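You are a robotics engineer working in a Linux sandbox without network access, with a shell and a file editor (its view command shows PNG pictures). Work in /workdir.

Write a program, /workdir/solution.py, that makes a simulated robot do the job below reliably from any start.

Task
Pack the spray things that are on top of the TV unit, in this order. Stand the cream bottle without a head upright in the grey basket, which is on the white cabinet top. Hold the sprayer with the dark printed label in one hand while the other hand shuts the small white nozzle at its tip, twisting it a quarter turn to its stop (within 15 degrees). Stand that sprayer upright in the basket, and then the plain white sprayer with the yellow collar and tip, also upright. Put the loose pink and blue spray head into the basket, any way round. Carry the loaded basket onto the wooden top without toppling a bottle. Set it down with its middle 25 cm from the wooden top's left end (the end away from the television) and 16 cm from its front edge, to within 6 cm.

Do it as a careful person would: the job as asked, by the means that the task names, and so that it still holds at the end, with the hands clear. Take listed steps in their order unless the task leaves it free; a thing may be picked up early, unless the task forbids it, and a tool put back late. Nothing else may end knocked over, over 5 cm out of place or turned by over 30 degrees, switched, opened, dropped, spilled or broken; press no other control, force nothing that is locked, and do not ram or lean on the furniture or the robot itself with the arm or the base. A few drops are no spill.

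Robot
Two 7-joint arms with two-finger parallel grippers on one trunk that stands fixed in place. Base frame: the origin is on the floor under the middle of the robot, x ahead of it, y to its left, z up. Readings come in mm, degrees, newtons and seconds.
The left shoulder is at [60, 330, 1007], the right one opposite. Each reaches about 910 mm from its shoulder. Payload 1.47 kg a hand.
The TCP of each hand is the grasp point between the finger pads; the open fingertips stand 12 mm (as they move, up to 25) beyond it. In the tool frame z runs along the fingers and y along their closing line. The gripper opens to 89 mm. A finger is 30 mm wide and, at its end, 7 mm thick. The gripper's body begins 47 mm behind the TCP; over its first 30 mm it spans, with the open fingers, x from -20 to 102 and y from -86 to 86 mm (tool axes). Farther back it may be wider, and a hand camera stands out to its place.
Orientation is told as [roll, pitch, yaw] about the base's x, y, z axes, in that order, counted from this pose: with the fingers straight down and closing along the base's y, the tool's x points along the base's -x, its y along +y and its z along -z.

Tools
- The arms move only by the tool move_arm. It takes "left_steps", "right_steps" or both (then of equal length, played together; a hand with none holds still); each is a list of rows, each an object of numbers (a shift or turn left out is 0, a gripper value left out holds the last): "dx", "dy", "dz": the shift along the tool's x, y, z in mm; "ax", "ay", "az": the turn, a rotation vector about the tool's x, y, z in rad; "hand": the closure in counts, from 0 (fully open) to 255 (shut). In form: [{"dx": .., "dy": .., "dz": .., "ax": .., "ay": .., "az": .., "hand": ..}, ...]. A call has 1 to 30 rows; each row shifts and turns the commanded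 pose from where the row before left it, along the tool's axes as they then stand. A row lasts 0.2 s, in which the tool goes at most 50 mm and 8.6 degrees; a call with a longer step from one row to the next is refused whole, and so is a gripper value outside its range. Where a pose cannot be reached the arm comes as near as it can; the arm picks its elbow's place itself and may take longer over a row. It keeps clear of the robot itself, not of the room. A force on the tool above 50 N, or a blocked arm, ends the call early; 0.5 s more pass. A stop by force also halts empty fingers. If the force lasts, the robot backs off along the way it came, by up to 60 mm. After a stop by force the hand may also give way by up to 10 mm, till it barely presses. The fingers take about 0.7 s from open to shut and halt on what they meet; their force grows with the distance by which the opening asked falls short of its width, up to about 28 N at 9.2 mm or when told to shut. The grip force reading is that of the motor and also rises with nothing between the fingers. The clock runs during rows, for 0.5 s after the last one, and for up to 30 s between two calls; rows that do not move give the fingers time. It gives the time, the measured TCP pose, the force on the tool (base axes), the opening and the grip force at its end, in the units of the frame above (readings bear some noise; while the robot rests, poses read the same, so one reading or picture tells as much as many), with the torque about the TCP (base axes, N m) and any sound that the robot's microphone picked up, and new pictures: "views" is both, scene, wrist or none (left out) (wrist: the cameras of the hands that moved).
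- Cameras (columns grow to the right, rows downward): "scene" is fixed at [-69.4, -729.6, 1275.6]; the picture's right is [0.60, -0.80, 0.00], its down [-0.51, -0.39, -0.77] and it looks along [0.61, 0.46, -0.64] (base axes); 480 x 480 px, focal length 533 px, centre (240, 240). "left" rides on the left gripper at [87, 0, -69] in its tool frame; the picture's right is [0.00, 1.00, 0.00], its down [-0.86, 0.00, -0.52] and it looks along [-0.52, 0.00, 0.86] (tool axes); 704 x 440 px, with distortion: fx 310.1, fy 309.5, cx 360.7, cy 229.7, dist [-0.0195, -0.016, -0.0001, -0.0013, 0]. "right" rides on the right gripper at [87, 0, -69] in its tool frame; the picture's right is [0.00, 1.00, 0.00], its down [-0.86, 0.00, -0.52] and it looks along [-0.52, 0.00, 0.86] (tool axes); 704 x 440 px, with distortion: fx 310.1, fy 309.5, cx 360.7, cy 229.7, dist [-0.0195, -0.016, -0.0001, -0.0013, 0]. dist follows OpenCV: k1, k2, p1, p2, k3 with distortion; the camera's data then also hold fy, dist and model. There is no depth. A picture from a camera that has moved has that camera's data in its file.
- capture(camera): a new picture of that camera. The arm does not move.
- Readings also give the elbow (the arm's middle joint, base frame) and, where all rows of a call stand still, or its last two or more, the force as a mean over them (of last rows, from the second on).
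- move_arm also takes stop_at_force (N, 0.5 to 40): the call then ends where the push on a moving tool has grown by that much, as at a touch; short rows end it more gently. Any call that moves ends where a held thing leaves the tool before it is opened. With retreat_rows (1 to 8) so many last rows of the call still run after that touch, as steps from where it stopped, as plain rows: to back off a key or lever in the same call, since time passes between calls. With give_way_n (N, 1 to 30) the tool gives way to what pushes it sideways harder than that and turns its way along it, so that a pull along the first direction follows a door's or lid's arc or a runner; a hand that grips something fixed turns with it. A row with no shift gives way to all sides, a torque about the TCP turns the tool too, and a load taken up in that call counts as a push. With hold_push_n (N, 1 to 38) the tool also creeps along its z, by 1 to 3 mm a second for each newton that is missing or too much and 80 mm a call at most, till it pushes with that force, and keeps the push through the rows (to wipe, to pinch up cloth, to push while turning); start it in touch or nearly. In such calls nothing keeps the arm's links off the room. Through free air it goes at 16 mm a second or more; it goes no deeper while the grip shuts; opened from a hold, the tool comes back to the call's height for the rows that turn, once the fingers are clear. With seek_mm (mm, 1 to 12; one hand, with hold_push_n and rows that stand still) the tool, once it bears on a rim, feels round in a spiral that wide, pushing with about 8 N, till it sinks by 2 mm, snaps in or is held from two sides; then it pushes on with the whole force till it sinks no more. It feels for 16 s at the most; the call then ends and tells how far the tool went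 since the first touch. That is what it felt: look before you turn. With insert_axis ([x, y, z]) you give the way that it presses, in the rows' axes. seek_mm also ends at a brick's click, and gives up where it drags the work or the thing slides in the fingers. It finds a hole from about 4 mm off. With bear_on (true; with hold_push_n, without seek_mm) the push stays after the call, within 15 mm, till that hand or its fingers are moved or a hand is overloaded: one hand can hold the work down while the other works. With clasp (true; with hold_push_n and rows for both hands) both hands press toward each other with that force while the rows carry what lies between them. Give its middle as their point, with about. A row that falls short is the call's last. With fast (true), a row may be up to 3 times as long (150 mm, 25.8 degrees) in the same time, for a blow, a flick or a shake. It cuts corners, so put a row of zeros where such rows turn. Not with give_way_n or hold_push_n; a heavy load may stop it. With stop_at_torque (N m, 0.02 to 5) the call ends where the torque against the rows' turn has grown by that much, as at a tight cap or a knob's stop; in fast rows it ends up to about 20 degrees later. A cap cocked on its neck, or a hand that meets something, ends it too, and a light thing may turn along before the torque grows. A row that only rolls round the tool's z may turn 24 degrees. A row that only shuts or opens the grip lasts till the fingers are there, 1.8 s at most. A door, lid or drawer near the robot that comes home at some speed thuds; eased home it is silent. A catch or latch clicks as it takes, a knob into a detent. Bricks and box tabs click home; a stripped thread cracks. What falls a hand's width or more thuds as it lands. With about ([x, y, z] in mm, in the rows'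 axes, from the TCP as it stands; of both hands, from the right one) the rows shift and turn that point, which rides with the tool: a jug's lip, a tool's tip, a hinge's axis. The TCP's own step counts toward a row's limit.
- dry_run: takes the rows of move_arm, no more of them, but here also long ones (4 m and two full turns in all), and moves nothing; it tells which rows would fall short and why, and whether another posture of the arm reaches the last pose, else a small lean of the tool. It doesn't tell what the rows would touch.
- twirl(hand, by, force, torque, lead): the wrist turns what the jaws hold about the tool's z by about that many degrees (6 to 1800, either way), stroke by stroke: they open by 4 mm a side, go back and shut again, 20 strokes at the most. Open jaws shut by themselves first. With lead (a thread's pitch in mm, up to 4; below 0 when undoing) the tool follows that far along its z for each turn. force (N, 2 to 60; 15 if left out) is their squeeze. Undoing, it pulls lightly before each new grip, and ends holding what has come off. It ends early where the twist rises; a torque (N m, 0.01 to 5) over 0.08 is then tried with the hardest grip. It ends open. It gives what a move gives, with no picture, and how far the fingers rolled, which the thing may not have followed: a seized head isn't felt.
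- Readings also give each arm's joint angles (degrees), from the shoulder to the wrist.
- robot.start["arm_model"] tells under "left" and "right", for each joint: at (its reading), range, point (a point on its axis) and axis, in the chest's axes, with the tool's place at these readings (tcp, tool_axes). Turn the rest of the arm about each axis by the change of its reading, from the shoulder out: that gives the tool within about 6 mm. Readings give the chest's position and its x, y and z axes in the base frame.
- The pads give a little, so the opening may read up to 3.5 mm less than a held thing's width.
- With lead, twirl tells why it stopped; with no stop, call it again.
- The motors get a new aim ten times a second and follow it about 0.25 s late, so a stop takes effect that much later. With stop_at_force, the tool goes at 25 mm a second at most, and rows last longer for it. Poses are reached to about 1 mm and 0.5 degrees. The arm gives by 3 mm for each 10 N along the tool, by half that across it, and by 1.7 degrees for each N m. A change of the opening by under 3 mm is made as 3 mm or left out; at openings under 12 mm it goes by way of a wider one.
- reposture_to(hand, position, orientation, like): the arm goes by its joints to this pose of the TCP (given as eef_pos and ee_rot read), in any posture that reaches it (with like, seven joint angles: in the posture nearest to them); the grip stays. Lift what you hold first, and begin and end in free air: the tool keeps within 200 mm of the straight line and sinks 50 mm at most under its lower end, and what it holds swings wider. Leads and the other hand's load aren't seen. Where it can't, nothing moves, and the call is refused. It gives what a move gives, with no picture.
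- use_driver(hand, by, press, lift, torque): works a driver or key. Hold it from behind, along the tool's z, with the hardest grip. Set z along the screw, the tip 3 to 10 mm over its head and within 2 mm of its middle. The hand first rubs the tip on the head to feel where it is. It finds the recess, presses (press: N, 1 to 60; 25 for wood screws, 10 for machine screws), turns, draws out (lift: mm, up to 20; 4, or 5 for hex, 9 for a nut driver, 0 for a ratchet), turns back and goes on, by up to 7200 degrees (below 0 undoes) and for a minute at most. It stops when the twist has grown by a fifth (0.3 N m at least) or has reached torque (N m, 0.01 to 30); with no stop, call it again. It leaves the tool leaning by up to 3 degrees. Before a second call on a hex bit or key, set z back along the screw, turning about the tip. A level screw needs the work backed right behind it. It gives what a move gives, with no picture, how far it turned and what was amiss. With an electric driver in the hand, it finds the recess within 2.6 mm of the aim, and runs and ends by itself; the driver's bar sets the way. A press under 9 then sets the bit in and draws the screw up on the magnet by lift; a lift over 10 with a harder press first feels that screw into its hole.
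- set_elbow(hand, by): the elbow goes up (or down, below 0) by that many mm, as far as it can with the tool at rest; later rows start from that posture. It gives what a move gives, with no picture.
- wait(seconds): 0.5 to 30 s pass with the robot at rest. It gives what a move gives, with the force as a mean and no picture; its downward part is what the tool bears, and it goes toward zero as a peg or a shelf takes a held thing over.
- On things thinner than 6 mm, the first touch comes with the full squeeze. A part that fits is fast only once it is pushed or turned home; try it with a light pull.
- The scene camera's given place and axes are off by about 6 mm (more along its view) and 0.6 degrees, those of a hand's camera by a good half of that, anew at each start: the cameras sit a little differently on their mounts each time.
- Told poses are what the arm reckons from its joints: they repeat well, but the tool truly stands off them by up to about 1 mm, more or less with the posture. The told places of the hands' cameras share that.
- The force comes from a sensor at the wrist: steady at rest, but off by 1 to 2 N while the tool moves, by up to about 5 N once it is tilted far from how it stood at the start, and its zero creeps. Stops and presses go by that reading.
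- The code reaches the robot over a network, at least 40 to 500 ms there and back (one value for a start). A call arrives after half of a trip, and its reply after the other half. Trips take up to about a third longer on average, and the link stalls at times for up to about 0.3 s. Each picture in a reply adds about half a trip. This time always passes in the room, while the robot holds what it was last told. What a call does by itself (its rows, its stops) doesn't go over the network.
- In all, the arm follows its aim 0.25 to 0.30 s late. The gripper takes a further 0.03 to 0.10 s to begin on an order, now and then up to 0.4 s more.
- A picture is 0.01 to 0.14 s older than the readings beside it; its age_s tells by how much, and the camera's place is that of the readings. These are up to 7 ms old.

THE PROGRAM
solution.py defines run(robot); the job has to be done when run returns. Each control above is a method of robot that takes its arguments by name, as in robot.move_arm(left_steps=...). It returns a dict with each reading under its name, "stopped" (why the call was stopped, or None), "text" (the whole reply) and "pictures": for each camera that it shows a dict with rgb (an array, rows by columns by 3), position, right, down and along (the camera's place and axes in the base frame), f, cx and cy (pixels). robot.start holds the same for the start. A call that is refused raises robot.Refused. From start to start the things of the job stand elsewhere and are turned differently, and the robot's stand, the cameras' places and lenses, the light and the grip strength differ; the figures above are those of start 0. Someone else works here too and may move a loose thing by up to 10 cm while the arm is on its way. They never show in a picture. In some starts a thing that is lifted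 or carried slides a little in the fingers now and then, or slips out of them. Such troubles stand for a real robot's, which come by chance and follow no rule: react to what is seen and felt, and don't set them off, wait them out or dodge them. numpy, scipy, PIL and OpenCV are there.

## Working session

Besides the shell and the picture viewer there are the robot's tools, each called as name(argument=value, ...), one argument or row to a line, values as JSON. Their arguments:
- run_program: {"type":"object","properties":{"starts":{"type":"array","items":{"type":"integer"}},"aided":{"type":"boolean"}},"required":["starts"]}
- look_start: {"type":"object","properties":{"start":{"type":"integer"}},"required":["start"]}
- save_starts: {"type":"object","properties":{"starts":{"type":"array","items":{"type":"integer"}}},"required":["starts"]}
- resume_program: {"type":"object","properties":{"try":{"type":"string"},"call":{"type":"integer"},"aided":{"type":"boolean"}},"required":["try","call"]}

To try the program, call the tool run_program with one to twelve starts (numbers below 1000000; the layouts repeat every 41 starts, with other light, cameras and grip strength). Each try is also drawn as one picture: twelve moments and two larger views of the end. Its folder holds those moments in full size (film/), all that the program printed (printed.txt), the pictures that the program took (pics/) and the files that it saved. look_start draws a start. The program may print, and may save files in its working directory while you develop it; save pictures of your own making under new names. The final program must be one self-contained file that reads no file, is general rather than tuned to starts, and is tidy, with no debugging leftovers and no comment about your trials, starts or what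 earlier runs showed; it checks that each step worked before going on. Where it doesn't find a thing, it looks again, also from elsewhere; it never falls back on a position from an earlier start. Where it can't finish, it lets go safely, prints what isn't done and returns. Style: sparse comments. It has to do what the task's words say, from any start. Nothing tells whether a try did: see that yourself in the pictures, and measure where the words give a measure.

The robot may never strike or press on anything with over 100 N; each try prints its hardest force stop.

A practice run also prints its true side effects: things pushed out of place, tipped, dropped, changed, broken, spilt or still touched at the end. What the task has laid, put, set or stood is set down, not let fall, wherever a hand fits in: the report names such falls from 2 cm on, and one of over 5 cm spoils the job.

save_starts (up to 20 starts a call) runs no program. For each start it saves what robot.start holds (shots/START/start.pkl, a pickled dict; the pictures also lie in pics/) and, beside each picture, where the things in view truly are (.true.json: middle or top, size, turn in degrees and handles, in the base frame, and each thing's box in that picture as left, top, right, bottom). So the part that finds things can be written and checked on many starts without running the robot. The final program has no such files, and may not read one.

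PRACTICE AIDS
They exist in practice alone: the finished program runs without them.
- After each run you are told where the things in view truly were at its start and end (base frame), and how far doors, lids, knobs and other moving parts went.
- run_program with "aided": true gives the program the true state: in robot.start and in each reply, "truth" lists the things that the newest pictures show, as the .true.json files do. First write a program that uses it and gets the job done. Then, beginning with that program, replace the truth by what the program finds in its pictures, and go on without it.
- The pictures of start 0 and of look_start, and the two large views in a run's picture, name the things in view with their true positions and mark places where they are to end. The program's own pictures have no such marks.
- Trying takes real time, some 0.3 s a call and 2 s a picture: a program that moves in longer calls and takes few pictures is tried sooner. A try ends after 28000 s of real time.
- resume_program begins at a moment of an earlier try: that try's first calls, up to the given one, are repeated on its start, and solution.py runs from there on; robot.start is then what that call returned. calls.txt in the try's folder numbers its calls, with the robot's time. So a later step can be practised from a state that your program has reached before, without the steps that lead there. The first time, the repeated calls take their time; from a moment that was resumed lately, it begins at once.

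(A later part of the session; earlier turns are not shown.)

```bash
cd /workdir; cat dev/p7_arm.py dev/p4_view.py
```

```text
# ---------------------------------------------------------------- arms

OPEN = 88.9
SIGHT = MOUNT.R @ unit([0, -0.12, 1])


@dataclass
class Load:
    name: str
    hold: Pose
    way: np.ndarray
    width: float
    spheres: np.ndarray


class Arm:
    def __init__(self, robot, readings, scene, side):
        self.robot, self.readings, self.scene, self.side = robot, readings, scene, side
        chest = Pose(readings["chest position"], np.array(readings["chest axes"]).T)
        self.kinematics = Kinematics(readings["arm_model"][side], chest)
        self.other = self.load = None
        self.mount_shift, self.finger_views = np.zeros(3), []
        self.refused = np.zeros((0, 7))

    def read(self, name):
        return np.array(self.readings[f"{self.side}_{name}"], float)

    @property
    def pose(self):
        return Pose(self.read("eef_pos"), Rotation.from_euler("xyz", self.read("ee_rot"), True).as_matrix() @ DOWNWARD)

    @property
    def opening(self):
        return float(self.read("opening"))

    def call(self, control, **arguments):
        try:
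            reply = getattr(self.robot, control)(**arguments)
        except self.robot.Refused as refusal:
            if "like" in arguments:
                self.refused = np.r_[self.refused, [arguments["like"]]]
            raise Mishap(f"the {self.side} arm was refused a move: {refusal}") from None
        self.readings.update(reply)
        return reply

    def links(self, q):
        """The tool's poses, and spheres round the forearm and wrist."""
        tool, points, axes = self.kinematics.forward(np.atleast_2d(q))
        wrist, forearm = points[:, 4:5], self.kinematics.sense * axes[:, 4:5]
        centres = np.concatenate([wrist - forearm * np.array([90, 170, 250, 330.0])[:, None], points[:, 3:4],
                                  wrist + axes[:, 5:6] * np.array([-40, 40.0])[:, None]], 1)
        return tool, np.concatenate([centres, np.full(centres.shape[:2] + (1,), 64.0)], -1)

    def body(self, q):
        tool, links = self.links(q)
        spheres = hand_spheres(self.opening)
        if self.load:
            spheres = np.r_[spheres, placed(self.load.hold, self.load.spheres)]
        return tool, np.concatenate([placed(tool, spheres), links], 1)

    def gap(self, q):
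        tool, body = self.body(q)
        other = self.other.body(self.other.read("joint angles"))[1][0]
        apart = (cdist(body[..., :3].reshape(-1, 3), other[:, :3]) - other[:, 3]).min(1).reshape(body.shape[:2])
        return tool, np.minimum(self.scene.gap(body), (apart - body[..., 3]).min(1))

    def assess(self, stops, spheres, costs=0.0, skip=(), limit=120):
        """For each row of tool poses in stops, the cost of passing through them and the posture at the first."""
        costs = costs + np.zeros(len(stops[0]))
        for stop in stops:
            wrist = stop.backed(247).p
            costs[(norm(wrist - self.kinematics.shoulder) > 725) | (wrist[:, 0] < 200) | (stop.tilt < 100)] = np.inf
        chosen, gap = cheapest(costs, 8000), np.inf
        for stop in sorted(stops, key=lambda each: each.p[:, 2].mean()):
            gap = np.minimum(gap, self.scene.gap(placed(stop[chosen], spheres), skip))
            chosen, gap = chosen[gap > 0], gap[gap > 0]
        reach = np.max([norm(stop[chosen].backed(247).p - self.kinematics.shoulder) for stop in stops], 0)
        costs[chosen] += crowding(gap)
        chosen = chosen[cheapest(costs[chosen] + 4 * ramp(reach, 630, 725) ** 2, limit)]
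        total, postures = np.full(len(costs), np.inf), np.zeros((len(costs), 7))
        if len(chosen):
            q, strain = self.kinematics.postures(stops[0][chosen])
            postures[chosen], shunned = q, 10 * self.was_refused(q)
            for stop in stops:
                q, reached = self.kinematics.solve(stop[chosen], q, rounds=14)
                cramped = self.kinematics.strain(q) + crowding(self.scene.gap(self.links(q)[1]))
                strain = np.maximum(strain, np.where(reached, cramped, np.inf))
            total[chosen] = costs[chosen] + strain + shunned
        return total, postures

    def was_refused(self, postures):
        return (cdist(postures, self.refused, "chebyshev") < 20).any(1)

    def effort(self, postures):
        return np.abs(postures - self.read("joint angles")).max(-1) / 120

    def leg_is_clear(self, start, end):
        shares = np.linspace(0, 1, 6 + int(np.abs(end - start).max() / 2.5))
        tool, gap = self.gap(start + shares[:, None] * (end - start))
        gone = np.r_[0, np.cumsum(norm(np.diff(tool.p, axis=0)))]
        needed = np.minimum(20, np.minimum(gap[0] + 0.1 * gone, gap[-1] + 0.1 * (gone[-1] - gone)) - 3)
        astray = norm(tool.p - (tool.p[0] + shares[:, None] * (tool.p[-1] - tool.p[0]))).max()
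        tipped = angle_between(tool.R @ tool.R[0, 2], UP)
        return (gap >= needed).all() and astray < 160 and tool.p[:, 2].min() > tool.p[[0, -1], 2].min() - 40 \
            and (not self.load or tipped.max() < tipped[-1] + 25)

    def route(self, end):
        """Postures that lead to the given one with every leg clear of the room and the other arm."""
        start = self.read("joint angles")
        if self.leg_is_clear(start, end):
            return [end]
        ends = self.links([start, end])[0]
        share, rise, back, inward = grid([0, 0.25, 0.5, 0.75, 1], [10, 80, 170], [0, 90], [0, 90]).T[..., None]
        seeds = start + share * (end - start)
        axes = self.links(seeds)[0].R
        places = ends.p[0] + share * (ends.p[1] - ends.p[0]) + rise * UP - back * axes[..., 2]
        places += inward * unit((self.kinematics.shoulder - places) * [1, 1, 0])
        vias, reached = self.kinematics.solve(Pose(places, axes), seeds, rest=np.zeros(7))
        usable = reached & (self.gap(vias)[1] > 20) & (self.kinematics.strain(vias) < 5) & ~self.was_refused(vias)
        nodes = np.r_[[start, end], vias[usable]]
        lengths = cdist(nodes, nodes) + 100
        while True:
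            before = dijkstra(lengths, indices=1, return_predecessors=True)[1]
            if before[0] < 0:
                raise Mishap(f"the {self.side} arm has no clear way")
            path = [0]
            while path[-1] != 1:
                path.append(before[path[-1]])
            blocked = next((leg for leg in itertools.pairwise(path) if not self.leg_is_clear(*nodes[list(leg)])), None)
            if blocked is None:
                return nodes[path[1:]]
            lengths[blocked] = lengths[blocked[::-1]] = 0

    def travel(self, goal, posture):
        if norm(self.links(posture)[0].p[0] - goal.p) > 5:
            raise Mishap(f"the {self.side} arm has no posture for its goal")
        distance, angle = self.pose.gap(goal)
        if distance < 35 and angle < 12 and self.effort(posture) < 0.17:
            return self.glide(goal)
        for _ in range(3):
            route = self.route(posture)
            for q, tool in zip(route, [*self.links(route)[0][:-1], goal]):
                angles = Rotation.from_matrix(tool.R @ DOWNWARD).as_euler("xyz", True)
                stopped = self.call("reposture_to", hand=self.side, position=tool.p.tolist(),
                                    orientation=angles.tolist(), like=q.tolist())["stopped"]
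                self.check_grip()
                if stopped:
                    raise Mishap(f"the {self.side} arm was stopped: {stopped}")
                if self.effort(q) > 0.13:
                    break
            if self.is_at(goal):
                return None
        raise Mishap(f"the {self.side} arm did not arrive")

    def is_at(self, goal):
        distance, angle = self.pose.gap(goal)
        return distance < 6 and angle < 3

    def rows(self, waypoints, step):
        rows = []
        for start, end in itertools.pairwise([self.pose, *waypoints]):
            distance, angle = start.gap(end)
            count = max(1, int(np.ceil(max(distance / step, angle / 8))))
            for a, b in itertools.pairwise(start.toward(end, np.arange(count + 1) / count)):
                change = a.inverse @ b
                rows.append(dict(zip(("dx", "dy", "dz", "ax", "ay", "az"), [*change.p.tolist(), *spin(change.R).tolist()])))
        return rows

    def glide(self, *waypoints, step=35, **stops):
        """Moves the tool along straight lines; tells whether a touch ended the move."""
        rows = self.rows(waypoints, step)
        for first in range(0, len(rows), 30):
            stopped = self.call("move_arm", **{f"{self.side}_steps": rows[first:first + 30]}, **stops)["stopped"]
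            self.check_grip()
            if stopped and stops:
                return True
            if stopped:
                raise Mishap(f"the {self.side} arm was stopped: {stopped}")
        if not self.is_at(waypoints[-1]):
            raise Mishap(f"the {self.side} arm fell short")
        return False

    def grip(self, opening):
        if opening == 0 or abs(self.opening - opening) > 3:
            self.call("move_arm", **{f"{self.side}_steps": [{"hand": round(255 * (1 - opening / OPEN))}]})

    @property
    def held(self):
        return self.pose @ self.load.hold

    def take(self, name, way):
        pose = self.scene.poses[name] if name == BASKET else self.scene.poses.pop(name)
        self.load = Load(name, self.pose.inverse @ pose, way, self.opening, padded(SHAPES[name].skin[::2], 2))

    def unload(self):
        name, pose = self.load.name, self.held
        if name != SPRAY_HEAD and pose.tilt < 20:
            ground = self.scene.surface(pose.p) if name == BASKET else self.scene.ground(pose.p)
            pose = level([*pose.p[:2], bearing(pose.R[:, 0])], ground)
        self.scene.put(name, pose)
        self.scene.unsure.add(name)
        self.load = None

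    def check_grip(self):
        if self.load and self.opening < min(0.45 * self.load.width, 8):
            name = self.load.name
            self.unload()
            raise Mishap(f"{name} slipped out of the {self.side} hand")

    def view(self, picture):
        plain = View(picture)
        if self.opening > OPEN - 0.5 and len(self.finger_views) < 3:
            self.finger_views.append(plain)
            self.mount_shift = mount_error(self.finger_views)
        told = plain.pose @ MOUNT.inverse
        half, tip = self.opening / 2, fingertip(self.opening)
        finger = np.array([(x, y, z) for x in (-18, 19) for y, z in (
            (half - 2, tip + 2), (half + 11, tip + 2), (half + 22, -25), (half + 45, -50), (half - 8, -50))])
        view = View(picture, self.mount_shift, [told.apply(finger), told.apply(finger * [1, -1, 1])])
        links = self.other.links(self.other.read("joint angles"))[1][0]
        view.blockers = np.r_[placed(self.other.pose, hand_spheres(self.other.opening)), links]
        return view

    def look(self):
        return self.view(self.call("capture", camera=self.side)["pictures"][self.side])

    def viewpoint(self, target, distance, earlier, skip, slant):
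        """The cost, pose and posture for a look at a point, from another side than the earlier views."""
        heading = bearing(target - self.kinematics.shoulder)
        rows = grid(heading + np.arange(-75, 76, 25), [0, 15, 30, 45, 60], [0, 90, 180, 270], [0, 30, 70, 130])
        axes = aim(*rows.T[:3])
        sight = axes @ SIGHT
        eyes = target - (distance + rows[:, 3:]) * sight
        costs = ((angle_between(sight, -UP) - slant) / 24) ** 2 + norm(eyes - self.pose.at(MOUNT.p)) / 600
        costs += rows[:, 3] / 100
        around = target + grid([-30, 0, 30], [-30, 0, 30], [8])
        costs += 5 * self.scene.hides(eyes[:, None], around, skip).mean(1)
        for view in earlier:
            costs += 4 * (1 - ramp(angle_between(sight, target - view.pose.p), 10, 35))
        tools = Pose(eyes - axes @ MOUNT.p, axes)
        costs, postures = self.assess([tools], hand_spheres(OPEN) + [0, 0, 0, 15], costs, limit=40)
        best = np.argmin(costs + self.effort(postures))
        return costs[best] + self.effort(postures[best]), tools[best], postures[best]

    def rise(self):
        """Takes a hand that is down among the things straight up."""
        lacking = ABOVE_THINGS - self.pose.backed(-25).p[2]
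        if lacking > 15:
            self.glide(self.pose.shifted(lacking * UP))

    def park(self):
        """Takes the hand out of the way, high on its own side; a load keeps its tilt."""
        side = np.sign(self.kinematics.shoulder[1])
        if self.pose.p[2] > 850 and side * self.pose.backed(247).p[1] > 370 and side * self.pose.p[1] > 330:
            return
        self.rise()
        axes = self.pose.R if self.load else aim(0, 10, 180)
        yaw, ahead = grid(np.arange(-90, 91, 15), [0, 50]).T
        axes = yawed(yaw) @ axes
        homes = Pose(np.c_[350 + ahead, 0 * yaw + 410 * side, 0 * yaw] + 247 * axes[..., 2], axes)
        homes = homes.shifted((860 - homes.p[:, 2:]) * UP)
        costs, postures = self.assess([homes], hand_spheres(OPEN), (np.abs(homes.p[:, 1] - 415 * side) + ahead) / 40)
        best = np.argmin(costs + self.effort(postures))
        self.travel(homes[best], postures[best])


# ---------------------------------------------------------------- pictures

def blur(image, sigma):
    return cv2.GaussianBlur(image, (0, 0), sigma)


def above_median(image):
    return image - np.median(image[::4, ::4])


def slopes(image):
    return cv2.Sobel(image, cv2.CV_32F, 1, 0, scale=1 / 8), cv2.Sobel(image, cv2.CV_32F, 0, 1, scale=1 / 8)


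def sample(image, pixels):
    flat = np.clip(pixels.reshape(-1, 2), -9, 2000).astype(np.float32)
    rows = np.resize(flat, (len(flat) // 1000 + 1, 1000, 2))
    values = cv2.remap(image, rows, None, cv2.INTER_LINEAR).reshape((-1,) + image.shape[2:])
    return values[:len(flat)].reshape(pixels.shape[:-1] + image.shape[2:])


class View:
    """A hand camera's picture with its place, and the maps that the fits read."""

    def __init__(self, picture, shift=(0, 0, 0), hidden=()):
        R = Rotation.from_matrix(np.array([picture[k] for k in ("right", "down", "along")]).T).as_matrix()
        self.pose = Pose(np.array(picture["position"]) + R @ np.array(shift, float), R)
        self.focal = np.array([picture["f"], picture.get("fy", picture["f"])])
        self.centre = np.array([picture["cx"], picture["cy"]])
        self.dist = np.array(picture.get("dist", np.zeros(5)), float)
        self.rgb = np.asarray(picture["rgb"])
        self.size = np.array(self.rgb.shape[1::-1])
        self.seen = np.zeros(self.rgb.shape[:2], np.uint8)
        self.seen[3:-3, 3:-3] = 1
        for part in hidden:
            if (self.pose.local(part)[:, 2] > 15).all():
                cv2.fillConvexPoly(self.seen, cv2.convexHull(self.project(part).astype(np.int32)), 0)
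        self.blockers = np.zeros((0, 4))

    def project(self, points):
        return self.pixels(self.pose.local(points))

    def pixels(self, local):
        depth = np.maximum(local[..., 2], 1.0)
        x, y = local[..., 0] / depth, local[..., 1] / depth
        k1, k2, p1, p2, k3 = self.dist
        r = np.minimum(x * x + y * y, 2.6)
        scale = 1 + r * (k1 + r * (k2 + r * k3))
        return np.stack([x * scale + 2 * p1 * x * y + p2 * (r + 2 * x * x),
                         y * scale + p1 * (r + 2 * y * y) + 2 * p2 * x * y], -1) * self.focal + self.centre

    def rays(self, pixels):
        matrix = np.array([[self.focal[0], 0, self.centre[0]], [0, self.focal[1], self.centre[1]], [0, 0, 1]])
        flat = cv2.undistortPoints(np.asarray(pixels, float).reshape(-1, 1, 2), matrix, self.dist)[:, 0]
        return unit(np.c_[flat, np.ones(len(flat))]) @ self.pose.R.T

    def shows(self, points):
        """Whether points lie in the picture, and behind neither the fingers nor the other arm."""
        way, centres = unit(points - self.pose.p), self.blockers[:, :3] - self.pose.p
        depth = way @ centres.T
        blocked = (norm(centres) ** 2 - depth ** 2 < self.blockers[:, 3] ** 2) & (depth > 0) \
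            & (depth < norm(points - self.pose.p)[..., None])
        return (self.read("visible", self.project(points)) > 0.9) & ~blocked.any(-1)

    @functools.lru_cache(maxsize=48)
    def map(self, name, sigma):
        """A blurred map by its name; "x slope" is the direction in which map x rises, longer at clear edges."""
        if sigma:
            return blur(self.map(name, 0), sigma)
        image = getattr(self, "_" + name.split()[0])().astype(np.float32)
        if name.endswith("slope"):
            image = np.dstack(slopes(image))
            image /= norm(image)[..., None] + (0.15 if name == "light slope" else 0.04)
        return image * (self.seen if image.ndim == 2 else self.seen[..., None])

    def read(self, name, pixels, sigma=0):
        return sample(self.map(name, sigma), pixels)

    def edges(self, points, ahead, sigma, hue="rim"):
        """How well edges follow the short lines from points to ahead; with a hue, more where it rises on their right."""
        pixels = self.project(points)
        x, y = np.moveaxis(unit(self.project(ahead) - pixels), -1, 0)
        edge = self.read("edge", pixels, sigma)
        along = edge[..., 0] * (y * y - x * x) - edge[..., 1] * 2 * x * y
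        if hue == "rim":
            return along
        slope, trust = self.read(hue + " slope", pixels, sigma), 0.45 if hue in ("pale", "red") else 0.8
        return (1.2 - trust) * along + trust * (slope[..., 1] * x - slope[..., 0] * y)

    def _colours(self):
        return cv2.split(cv2.log(blur(self.rgb.astype(np.float32), 0.8) + 12))

    def _visible(self):
        return self.seen

    def _light(self):
        return above_median(sum(self._colours()) / 3)

    def _warm(self):
        red, _, blue = self._colours()
        return red - blue

    def _texture(self):
        dx, dy = slopes(self._light())
        xx, xy, yy = blur(dx * dx, 3), blur(dx * dy, 3), blur(dy * dy, 3)
        weaker = np.sqrt(np.maximum((xx + yy) / 2 - np.hypot((xx - yy) / 2, xy), 0))
        return ramp(above_median(weaker), 0.002, 0.025)

    def _edge(self):
        red, green, blue = self._colours()
        changes = slopes((red + green + blue) / 3), slopes(0.6 * blur(green - blue, 0.8))
        a, b = sum(dx * dx - dy * dy for dx, dy in changes), sum(2 * dx * dy for dx, dy in changes)
        strength = np.sqrt(np.hypot(a, b) + 1e-9)
        return np.dstack([a, b]) / (strength * (strength + 0.04))[..., None]

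    def _pale(self):
        return above_median(self._colours()[2])

    def _red(self):
        return above_median(self._colours()[0])

    def _yellow(self):
        red, green, blue = self._colours()
        return ramp(green - blue - 2 * np.maximum(red - green, 0), 0.3, 1.0)

    def _pink(self):
        red, green, blue = self._colours()
        return ramp(np.minimum(red - green, blue - green + 0.1), 0.06, 0.26) * ramp(red, 3.7, 4.1)

    def _blue(self):
        red, green, blue = self._colours()
        return ramp(blue - red, 0.33, 0.65) * ramp(green - red, 0.05, 0.2)


def search(score, start, spread, rounds=8, count=160, seed=0):
    """Cross-entropy search for the numbers that score best; score takes rows of them."""
    rng = np.random.default_rng(seed)
    best = mean = np.array(start, float)
    cover = np.diag(np.array(spread, float) ** 2)
    for _ in range(rounds):
        tries = np.r_[[best, mean], rng.multivariate_normal(mean, cover, count)]
        scores = score(tries)
        elite = tries[np.argsort(-scores)[:count // 7]]
        cover = 0.75 * (elite - mean).T @ (elite - mean) / len(elite) + 0.15 * cover
        best, mean = elite[0], elite.mean(0)
    return best, scores.max()
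```

```bash
cd /workdir; cat tmp/d6.py dev/rec.py dev/spy.py dev/spy2.py dev/spy3.py dev/show.sh; python3 tmp/d6.py 019_start67 59 60 88
```

```text
exec(open('/workdir/dev/rec.py').read())
R=recs(sys.argv[1]); ims=[]
for n in map(int,sys.argv[2:]):
    r=[x for x in R if x.n==n][0]
    if r.load: name=r.load[0]; bel=r.view.tool@Pose(*r.load[1:])
    else: name=r.other[0]; bel=Pose(*r.other[1:])
    true=r.true.get(name,bel); print(n,name,'true tilt %.1f'%true.tilt,'bel-true',bel.p-true.p,'nozzle',bel.at(NOZZLE)-true.at(NOZZLE),'tool',r.view.tool.p)
    ims.append(label(overlay(r.view,name,[true,bel],size=330,s=1.4,centre=[0,0,60] if name==SPRAY_HEAD else [10,0,150]),str(n)))
tile(ims,3)
# views of a run as the program had them (mount shift, finger masks), with truth
exec(open('/workdir/dev/ds.py').read())
class _A:
    def __init__(s,w,shift): s.opening=w; s.mount_shift=shift; s.finger_views=[0]*3; s.other=NoArm()
def recs(run,limit=10**6):
    obs=pickle.load(open(f'runs/{run}/obs.pkl','rb')); out=[]; shift={}
    for cam in('left','right'):
        files=sorted(glob.glob(f'runs/{run}/pics/*_{cam}.png'),key=lambda f:int(os.path.basename(f).split('_')[0])); mine=[o for o in obs if o['cam']==cam]
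        for o,f in zip(mine,files): o['file']=f[:-4]
        shift[cam]=mount_error([View(load(o['file'])) for o in mine if o['opening']>88.4 and 'file' in o][:3])
    for o in obs[:limit]:
        if 'file' not in o: continue
        r=O(); r.other=r.load=None; r.__dict__.update(o)
        r.view=Arm.view(_A(o['opening'],shift[o['cam']]),load(o['file'])); r.run=run; r.view.tool=View(load(o['file'])).pose@MOUNT.inverse
        T={k:v for k,v in o['truth'].items() if not(k=='basket' and v['centre'][2]>700)}
        r.true=truths(T.values())[0]; r.why='/'.join(x for x in o['stack'] if x not in('call','repeat','work','run','note','look','pack','spy_close','pick','g'))
        r.believed={k:Pose(*v) for k,v in o.get('poses',{}).items()}; out.append(r)
    return out


import pickle, time, traceback, builtins
np.set_printoptions(precision=1, suppress=True, linewidth=190)
LOG = open('log.txt', 'w')
def log(*a): builtins.print(*a, file=LOG, flush=True)
def print(*a): log('>>', *a); builtins.print(*a)
OBS = []
def sprayer_truth(T, body, nozzle):
    b, n = T.get(body), T.get(nozzle)
    if not b: return None
    if not n: return None
    a, d = unit(n['axis']), np.array(n['centre']) - b['centre']
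    R = Rotation.align_vectors([a, unit(d)], [NOZZLE_AXIS, unit(NOZZLE - [0, 0, 77.5])], [1, 3])[0].as_matrix()
    return Pose(np.array(b['centre']) - R @ [0, 0, 77.5], R)
def truths(things):
    T = {t['name']: t for t in things}; P = {}
    c = T.get('spray bottle')
    if c and c['tilt'] < 12: P[CREAM] = Pose(np.array(c['centre']) - [0, 0, 77.5], np.eye(3))
    elif c and c['tilt'] > 80:
        R = yawed(c['yaw']) @ turn([0, 1, 0], 90); P[CREAM] = Pose(np.array(c['centre']) - R @ [0, 0, 77.5], R)
    for name, body, nozzle in ((LABELLED, 'garden sprayer', 'triggerless white spray head nozzle'), (PLAIN, 'triggerless sprayer', 'triggerless yellow-tipped spray head nozzle')):
        p = sprayer_truth(T, body, nozzle)
        if p is not None: P[name] = p
    b = T.get('basket')
    if b: P[BASKET] = Pose(np.array(b['centre']) - [0, 0, 53.5], yawed(b['yaw']))
    h, n, t = (T.get('pink and blue spray head' + k) for k in ('', ' nozzle', ' trigger'))
    if h and n:
        Z = np.array(n['centre']) - h['centre'] - 43.5 * unit(n['axis']); X = unit(n['axis'])
        Z = unit(Z - X * (X @ Z)); P[SPRAY_HEAD] = Pose(h['centre'], np.c_[X, np.cross(Z, X), Z])
    return P, T
class Spy:
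    def __init__(s, robot):
        s.robot, s.start, s.Refused, s.n, s.P, s.T, s.job = robot, robot.start, robot.Refused, 0, {}, {}, None
        s.note(robot.start)
    def note(s, r):
        P, T = truths([t for t in r.get('truth', []) if not (t['name'] == 'basket' and t['centre'][2] > 700)]); s.P.update(P); s.T.update(T); s.fresh = P if r.get('pictures') else s.fresh
        if s.job is None: Spy.it = s
        for cam, pic in (r.get('pictures') or {}).items():
            if cam == 'scene': continue
            o = dict(n=s.n, cam=cam, truth=T, opening=r.get(cam + '_opening'), stack=[f.name for f in traceback.extract_stack()[-9:-3]])
            if s.job:
                a = s.job.arms[cam == 'right']
                o.update(opening=a.opening, load=a.load and (a.load.name, a.load.hold.p, a.load.hold.R), poses={k: (v.p, v.R) for k, v in s.job.scene.poses.items()},
                         other=a.other.load and (a.other.load.name, a.other.held.p, a.other.held.R), room=s.job.scene.room and s.job.scene.room.p)
            OBS.append(o); pickle.dump(OBS, open('obs.pkl', 'wb'))
    def __getattr__(s, control):
        def call(**k):
            who = [f.name for f in traceback.extract_stack()[-6:-1] if f.name not in ('call', 'repeat', 'work', 'run', 'run_job')]
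            try: r = getattr(s.robot, control)(**k)
            except s.Refused as e:
                log('REFUSED', control, e, k.get('hand') and s.job.arms[k['hand'] == 'right'].read('joint angles'), {a: np.array(b) for a, b in k.items()}, who, k.get('hand') and s.job.arms[k['hand'] != 'right'].read('joint angles')); raise
            s.n += 1; s.note(r)
            h = k.get('hand') or k.get('camera') or ('left' if 'left_steps' in k else 'right' if 'right_steps' in k else None)
            if h is None: log(s.n, 'wait', *(np.array(r[x + '_moment']) * 1000 for x in ('left', 'right')), *(np.array(r[x + '_contact_force']) for x in ('left', 'right')), r['left_opening'], r['right_opening'])
            elif control == 'capture': log(s.n, 'look', h[0], '/'.join(who))
            else:
                off = np.abs(np.array(k['like']) - r[h + '_joint angles']).max().round() if 'like' in k else ''
                log(s.n, 't%d' % r['time'], h[0], '/'.join(who[-3:]), np.array(r[h + '_eef_pos']), 'F', np.array(r[h + '_contact_force']), 'o', r[h + '_opening'], off, r['stopped'] or '', r.get('sound') or '')
            return r
        return call
run_job = run
def run(robot):
    spy = Spy(robot); init = Job.__init__; close_on = Job.close_on
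    def spy_init(job, r):
        init(job, r); spy.job = job; job.lookout.spy = spy
    def spy_close(job, name, plan):
        t = job.scene.poses[name] @ plan.grips.tools[plan.index]
        log('PLAN', name, plan.arm.side, 'w', plan.grips.width, 'cost %.1f heading %d tilt %d' % (plan.cost, bearing(t.R[:, 2]), 180 - t.tilt), 'goal', plan.goal.p, 'tilt %d' % plan.goal.tilt, 'sway', plan.sway)
        return close_on(job, name, plan)
    Job.__init__, Job.close_on = spy_init, spy_close
    t0 = time.process_time()
    try: run_job(spy)
    except Exception:
        log(traceback.format_exc()); builtins.print('CRASH')
    log('cpu', time.process_time() - t0, 'MB', __import__('resource').getrusage(0).ru_maxrss // 1024)
def err(name, pose):
    t = Spy.it.P.get(name)
    if name == SPRAY_HEAD and 'pink and blue spray head' in Spy.it.T: return 'e%.1f t%d' % (norm(pose.p - Spy.it.T['pink and blue spray head']['centre']), pose.tilt) + ('/%d' % pose.gap(t)[1] if t is not None else '')
    if t is None: return 'at %s t%d' % (pose.p, pose.tilt)
    return 'e%.1f' % norm(pose.p - t.p) + ('/%d' % abs(wrap(pose.gap(t)[1], 180 if name == BASKET else 360)) if name != CREAM else '') + (' t%d' % pose.tilt if pose.tilt > 1 else '')
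def short(n): return n.split()[1][:4]
def wrapped(owner, name, after):
    f = owner[name] if isinstance(owner, dict) else getattr(owner, name)
    def g(*a, **k):
        r = f(*a, **k); after(r, *a); return r
    owner.__setitem__(name, g) if isinstance(owner, dict) else setattr(owner, name, g)
wrapped(Lookout, 'match', lambda r, s, n, v: r and log('   match', short(n), 'q%.2f' % r[1], err(n, r[0]), 'moved %.0f' % shift(n, r[0], s.scene.poses[n])))
wrapped(Lookout, 'detect', lambda r, s, n, v: log('   DETECT', short(n), r, *[short(k) + ' ' + err(k, p) for k, p in s.scene.poses.items()]))
wrapped(globals(), 'identify', lambda r, sc, n, v, b: log('   DETECT id', r[0] and short(r[0]), err(r[0], r[1]) if r[0] else '', 'slants', [int(angle_between(x.pose.p - b.at(COLLAR), UP)) for x in v]))
wrapped(globals(), 'find_body', lambda r, sc, n, v, s: len(v) == 2 and log('   body q%.2f t%d' % (r[1], r[0].tilt)))
wrapped(globals(), 'find_head', lambda r, *a: log('   DETECT head q%.2f' % r[1], err(SPRAY_HEAD, r[0])))
wrapped(globals(), 'find_room', lambda r, *a: log('   room q%.2f' % r[1], r[0].p, r[0].p[:2] - (np.array(Spy.it.T['wooden tv unit top']['top'])[:2] + [-160, 281]) if 'wooden tv unit top' in Spy.it.T else ''))
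wrapped(globals(), 'fit_held', lambda r, sc, l, t, v: log('   hold', short(l.name), 'q%.2f' % r[1], err(l.name, r[0]), 'change', np.array(r[0].gap(t @ l.hold))))
wrapped(globals(), 'nozzle_hole', lambda r, p, *a: log('   hold hole', r - p.at(NOZZLE_HOLE)))

# practice only: lets go of a load once, to exercise the recovery
import os
DROP = {67: (BASKET, 'mid'), 68: (LABELLED, 'low'), 69: (PLAIN, 'tilt'), 71: (SPRAY_HEAD, 'mid'), 72: (CREAM, 'tilt'), 76: (LABELLED, 'tilt'),
        77: (CREAM, 'low'), 78: (PLAIN, 'basket')}.get(int(os.getcwd().split('start')[-1].split('/')[0] or 0) if 'start' in os.getcwd() else 0)
def _let_go(arm):
    global DROP
    log('>> DROP', DROP, arm.pose.p); DROP = None; s = arm.side
    arm.call('move_arm', **{s + '_steps': [{'hand': 60 if arm.opening > 10 else 190}]}); arm.call('move_arm', **{s + '_steps': [{'hand': 255}]}); arm.check_grip()
_glide, _travel = Arm.glide, Arm.travel
def glide(arm, *w, **k):
    who = traceback.extract_stack()[-2].name
    if DROP and arm.load and arm.load.name == DROP[0]:
        if who == 'pick' and DROP[1] in ('top', 'low', 'tilt'):
            _glide(arm, w[-1] if DROP[1] == 'top' else w[0])
            if DROP[1] == 'tilt':
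                at = arm.pose.shifted([arm.scene.room.p[0] + 150 - arm.pose.p[0], 0, -15]); _glide(arm, Pose(at.p, turn([1, -0.4, 0], -38 if DROP[0] == CREAM else 30) @ at.R))
            _let_go(arm)
        if who == 'move_basket' and len(w) > 3: _glide(arm, *w[:9], **k); _let_go(arm)
    return _glide(arm, *w, **k)
def travel(arm, goal, q):
    if DROP and arm.load and arm.load.name == DROP[0] and traceback.extract_stack()[-2].name == 'set_down':
        if DROP[1] == 'basket': _travel(arm, goal, q); _let_go(arm)
        if DROP[1] == 'mid': _glide(arm, arm.pose.toward(goal, 0.3)); _let_go(arm)
    return _travel(arm, goal, q)
Arm.glide, Arm.travel = glide, travel
#!/bin/bash
# the notable lines of runs' logs
for d in "$@"; do echo "== $d"; grep -E "PLAN|DETECT|>>|MOVED|hold|off |REFUSED|Trace|Error|File|cpu|stopped \(|thud|ERR|close_on/grip.* o [0-9]\.|pinch_nozzle/grip" $d/log.txt | sed -E 's/  */ /g; s/(\.[0-9])[0-9]+/\1/g; s/the //g; s/pink and blue spray //; s/spy_close\///' | cut -c1-${W:-150}; done
59 the labelled sprayer true tilt 0.1 bel-true [-0.1  1.9  0.1] nozzle [-0.2  1.5  0.1] tool [ 630.3 -110.   682.7]
60 the labelled sprayer true tilt 0.1 bel-true [0.3 1.3 0.3] nozzle [0.2 1.  0.4] tool [631.7   7.3 719.6]
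88 the labelled sprayer true tilt 4.1 bel-true [-4.9 -5.2  3.2] nozzle [7.  4.  0.2] tool [640.7 205.1 757. ]
```

View /workdir/tmp/m.png

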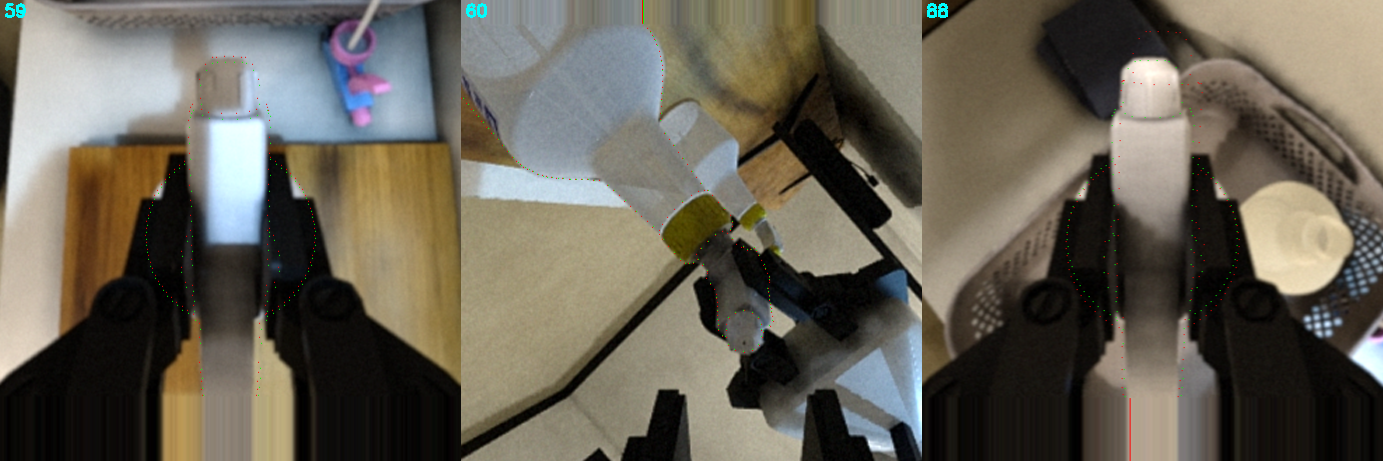

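```bash
cd /workdir; grep -nE "" runs/019_start67/log.txt | sed -n '95,175p' | sed -E 's/  */ /g' | cut -c1-170; cat dev/ds.py
```

```text
95:62 t179 l pinch_nozzle/glide/glide [634.2 -41.9 695.5] F [ 0.6 0.4 -1.3] o 32.3 
96:63 t180 l shut_nozzle/pinch_nozzle/grip [634.3 -41.9 695.6] F [ 0.9 0.2 -0.9] o 13.6 
97:64 wait [-280. 0. -40.] [-50. -30. -20.] [ 1.1 0.1 -0.8] [-1.3 0.3 -0.6] 13.6 19.1
98:65 t183 l twist/glide/glide [634.3 -41.7 695.6] F [ 2.1 -0.1 0.2] o 13.6 
99:66 wait [-220. 10. -40.] [-160. -90. 80.] [ 2.1 -0.3 0. ] [-2.8 0.4 -1.2] 13.6 19.1
100:67 t186 l twist/glide/glide [634.6 -41.8 695.6] F [ 2.2 -0.5 2.2] o 13.6 
101:68 wait [-220. 30. -70.] [-300. -120. 50.] [ 2.3 -0.7 1.7] [-2.9 0.7 -2.9] 13.6 19.1
102:69 t189 l twist/glide/glide [634.5 -42. 696.2] F [ 3. -0.1 1.4] o 13.6 
103:70 wait [-280. 10. -90.] [-200. -60. 140.] [3.1 0. 1.6] [-3.2 0.2 -2.9] 13.6 19.1
104:71 t192 l twist/glide/glide [634.6 -41.7 696.1] F [ 2.9 -0.6 2.2] o 13.6 
105:72 wait [-220. 0. -20.] [-290. -70. 70.] [ 2.8 -0.4 2.6] [-3.2 0.3 -4. ] 13.6 19.1
106:73 t195 l twist/glide/glide [634.2 -41.9 696. ] F [2.7 0. 3.5] o 13.6 
107:74 wait [-200. -10. 60.] [-370. -60. 50.] [ 2.9 -0.3 3.6] [-3.3 0.6 -4.7] 13.6 19.1
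108:75 t198 l twist/glide/glide [633.7 -41.9 696.7] F [ 3.2 -0.8 4.2] o 13.6 
109:76 wait [-380. -10. -10.] [-270. -60. 90.] [ 2.9 -0.7 4. ] [-3.4 0.9 -5.3] 13.6 19.1
110:77 t200 l twist/glide/glide [634.6 -42.7 696.9] F [1. 0. 6.6] o 13.6 
111:78 wait [-420. 0. 60.] [-390. -40. -100.] [0.8 0.4 6.7] [-1.5 -0.4 -8.6] 13.6 19.1
112:79 t203 l twist/glide/glide [634.1 -42.7 696.9] F [1.3 0.9 8. ] o 13.6 
113:80 wait [-530. 50. -120.] [-330. -50. 0.] [1.3 1.3 8.4] [ -1.4 -1.5 -10.1] 13.6 19.1
114:81 t206 l twist/glide/glide [634.1 -42.6 696.8] F [-0.2 0.8 10.4] o 13.6 
115:82 wait [-460. 150. 10.] [-590. -140. -140.] [-0.6 0.6 10.5] [ 0.1 -0.8 -11.9] 13.6 19.1
116:83 t210 l pack/shut_nozzle/grip [634. -42.4 699.8] F [ 0.4 0.6 -1.2] o 32.3 
117:84 t212 l shut_nozzle/glide/glide [633.7 16.6 706.6] F [ 0.1 0.2 -1.1] o 32.3 
118:>> Setback: the left arm fell short.
119:85 t216 l park/travel/travel [392.7 410.5 860.3] F [-0.3 0. -0.3] o 32.3 0.0 
120:86 t218 r set_down/travel/travel [635.3 48.2 799.7] F [-0.4 -0.4 0. ] o 19.1 1.0 
121:87 t221 r set_down/travel/travel [639.8 204.8 757. ] F [ 0. -0.8 -0.3] o 19.1 1.0 
122:88 look r pack/set_down/look
123: hold labe q0.56 e33.5/8 t12 change [41.9 13.1]
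124: match bask q0.57 e1.9/0 moved 4
125:>> Setback: the place for the labelled sprayer has changed.
126:89 t224 r set_down/travel/travel [640.9 208.5 769.5] F [-0.5 -0.9 -0.3] o 19.1 0.0 
127:90 look r pack/set_down/look
128: hold labe q0.50 e32.8/8 change [0.8 0.5]
129: match bask q0.58 e3.1/0 moved 3
130: match crea q0.67 e0.7 moved 1
131: match pink q0.26 e5.5 t171/3 moved 7
132:91 t227 r set_down/glide/glide [641.5 205.7 658.1] F [-0.5 -0.7 -0.3] o 19.1 
133:92 t231 r set_down/glide/glide [641.8 205.8 620.5] F [-0.1 -0.3 0.7] o 19.1 stopped in row 15 (right hand): the force on the tool changed by as much as was asked; the
134:93 t233 r set_down/withdraw/grip [641.9 205.8 620.4] F [-0.1 -0.4 0.3] o 51.9 
135:94 t235 r withdraw/glide/glide [604.9 170.6 686.3] F [-0.5 -0.7 0.3] o 51.9 
136:95 look r pack/find_all/find/look
137: match labe q0.61 e0.8/0 moved 32
138:96 t238 r look_at/travel/travel [579.8 146. 787.3] F [-0.1 -0.1 0.5] o 51.9 2.0 
139:97 look r find_all/find/look_at/look
140: match labe q0.71 e1.4/0 moved 32
141:98 t241 r travel/glide/glide [580.1 146.1 787.5] F [-0.3 -1. 0.4] o 51.9 
142:99 look r find/seek/look_at/look
143:100 t244 r look_at/travel/travel [616.8 50.2 748.9] F [-0.3 -0.4 0.4] o 51.9 1.0 
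144:101 look r detect/study_bottle/look_at/look
145:102 t248 r park/travel/travel [ 392.9 -409.7 859.9] F [ 0.6 -0.4 0.6] o 51.9 1.0 
146:103 t251 l look_at/travel/travel [597.8 271.8 774.7] F [-0.2 0.2 -0.4] o 32.3 1.0 
147:104 look l detect/study_bottle/look_at/look
148: body q0.46 t0
149: DETECT id labe e2.1/1 slants [41, 32]
150: DETECT labe True bask e2.5/0 plai e1.6/0 pink e3.3 t174/1 crea e0.9 labe e1.1/0
151:PLAN the plain sprayer right w 19 cost 3.7 heading 89 tilt 23 goal [ 571. -125.8 442. ] tilt 0 sway [0. 0. 0.]
152:105 t257 l park/travel/travel [391.1 421.3 859.5] F [-0.4 0.3 -0.1] o 32.3 2.0 
153:106 t260 r close_on/travel/travel [ 598.9 -465.1 707.4] F [-0.4 -0.5 0.4] o 51.9 1.0 
154:107 look r pick/spy_close/close_on/look
155: match plai q0.71 e1.2/0 moved 1
156:108 t263 r close_on/glide/glide [ 598.8 -452.1 673.9] F [-0.6 -0.1 0.7] o 51.9 
157:109 t266 r close_on/glide/glide [ 598.9 -435.3 639.2] F [-0.4 -0.1 0.3] o 51.9 
158:110 t267 r spy_close/close_on/grip [ 598.7 -435.6 639.4] F [-0.4 -0.6 0.7] o 18.7 
159:111 t270 r pick/glide/glide [ 597.7 -435.3 762.4] F [-0.4 -0.2 0. ] o 18.7 
160:112 t272 r set_down/travel/travel [ 570.8 -111.4 763.1] F [-0.3 -0.5 0.4] o 18.7 1.0 
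161:113 look r pack/set_down/look
162: hold plai q0.75 e3.7/0 change [3.9 0.5]
163:114 t275 r set_down/glide/glide [ 571. -110.9 671.3] F [-0.7 -0.5 -0.1] o 18.7 
164:115 t279 r set_down/glide/glide [ 571.5 -111.3 639.7] F [-0.4 -0.4 0.9] o 18.7 stopped in row 13 (right hand): the force on the tool changed by as much as was asked; 
165:116 t281 r set_down/withdraw/grip [ 571.6 -111.4 639.7] F [-0.6 -0.5 0.5] o 51.9 
166:117 t283 r withdraw/glide/glide [ 571.7 -140.4 708.2] F [-0.3 -0.6 0.6] o 51.9 
167:118 look r pack/find_all/find/look
168: match plai q0.64 e0.5/0 moved 2
169:PLAN the plain sprayer right w 19 cost 8.3 heading 89 tilt 24 goal [ 571. -125.8 442. ] tilt 0 sway [0. 0. 0.]
170:119 t286 r travel/glide/glide [ 572.5 -142. 708. ] F [-0.6 -0.2 0.6] o 51.9 
171:120 look r pick/spy_close/close_on/look
172: match plai q0.63 e0.7/0 moved 0
173: match bask q0.64 e3.0/0 moved 1
174: match pink q0.76 e4.2 t175/0 moved 2
175:121 t289 r close_on/glide/glide [ 572.9 -126. 673.4] F [-0.2 -0.5 0.9] o 51.9 
exec(open('/workdir/dev/data.py').read().split("if __name__")[0])
HEADS=pickle.load(open('tmp/heads.pkl','rb'))
_sh=pickle.load(open('tmp/shifts.pkl','rb')) if os.path.exists('tmp/shifts.pkl') else {}
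def layout(i):
    s=start(i); T=truth(i); V=[]
    for h in('left','right'):
        if (i,h) not in _sh: _sh[i,h]=mount_error([View(s['pictures'][h])]); pickle.dump(_sh,open('tmp/shifts.pkl','wb'))
        a=O(); a.opening=88.9; a.mount_shift=_sh[i,h]; V.append(Arm.view(a,s['pictures'][h]))
    P=truths([v for k,v in T.items()])[0]
    for n,k in((LABELLED,'garden sprayer'),(PLAIN,'triggerless sprayer')):
        if n not in P and k in T: P[n]=Pose(np.array(T[k]['centre'])-[0,0,77.5],yawed(T[k]['yaw']+180))
    if i in HEADS: P[SPRAY_HEAD]=Pose(*HEADS[i])
    sc=Scene(); sc.room=Pose(np.array(T['wooden tv unit top']['top'])*[1,1,0]+[-160,281,0],np.eye(3)); sc.poses=dict(P)
    return V,P,sc
RUNS=['010_start18','011_start41','011_start48','011_start51','011_start73']
def overlay(v,name,poses,size=200,s=2,cols=((0,255,0),(255,0,0)),shape=None,centre=None,out=None):
    sh=shape or SHAPES[name]; im=cv2.resize(bright(v),None,fx=s,fy=s,interpolation=cv2.INTER_CUBIC)
    for p,c in zip(poses,cols):
        pts=p.apply(sh.outline(p,v,4)[0]) if name!=BASKET else p.apply(Basket.rim)
        for q in (v.project(pts)+.5)*s-.5:
            if abs(q).max()<5000: cv2.circle(im,(int(round(q[0])),int(round(q[1]))),0 if s<2.5 else 1,c,-1)
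    c=v.project(poses[0].at(centre if centre is not None else [0,0,40 if name==SPRAY_HEAD else 90]))*s
    c=np.clip(c,0,v.size*s)
    im=cv2.getRectSubPix(im,(int(size*s),int(size*s)),tuple(map(float,c)))
    return im if out is None else cv2.resize(im,(out,out),interpolation=cv2.INTER_AREA)
```

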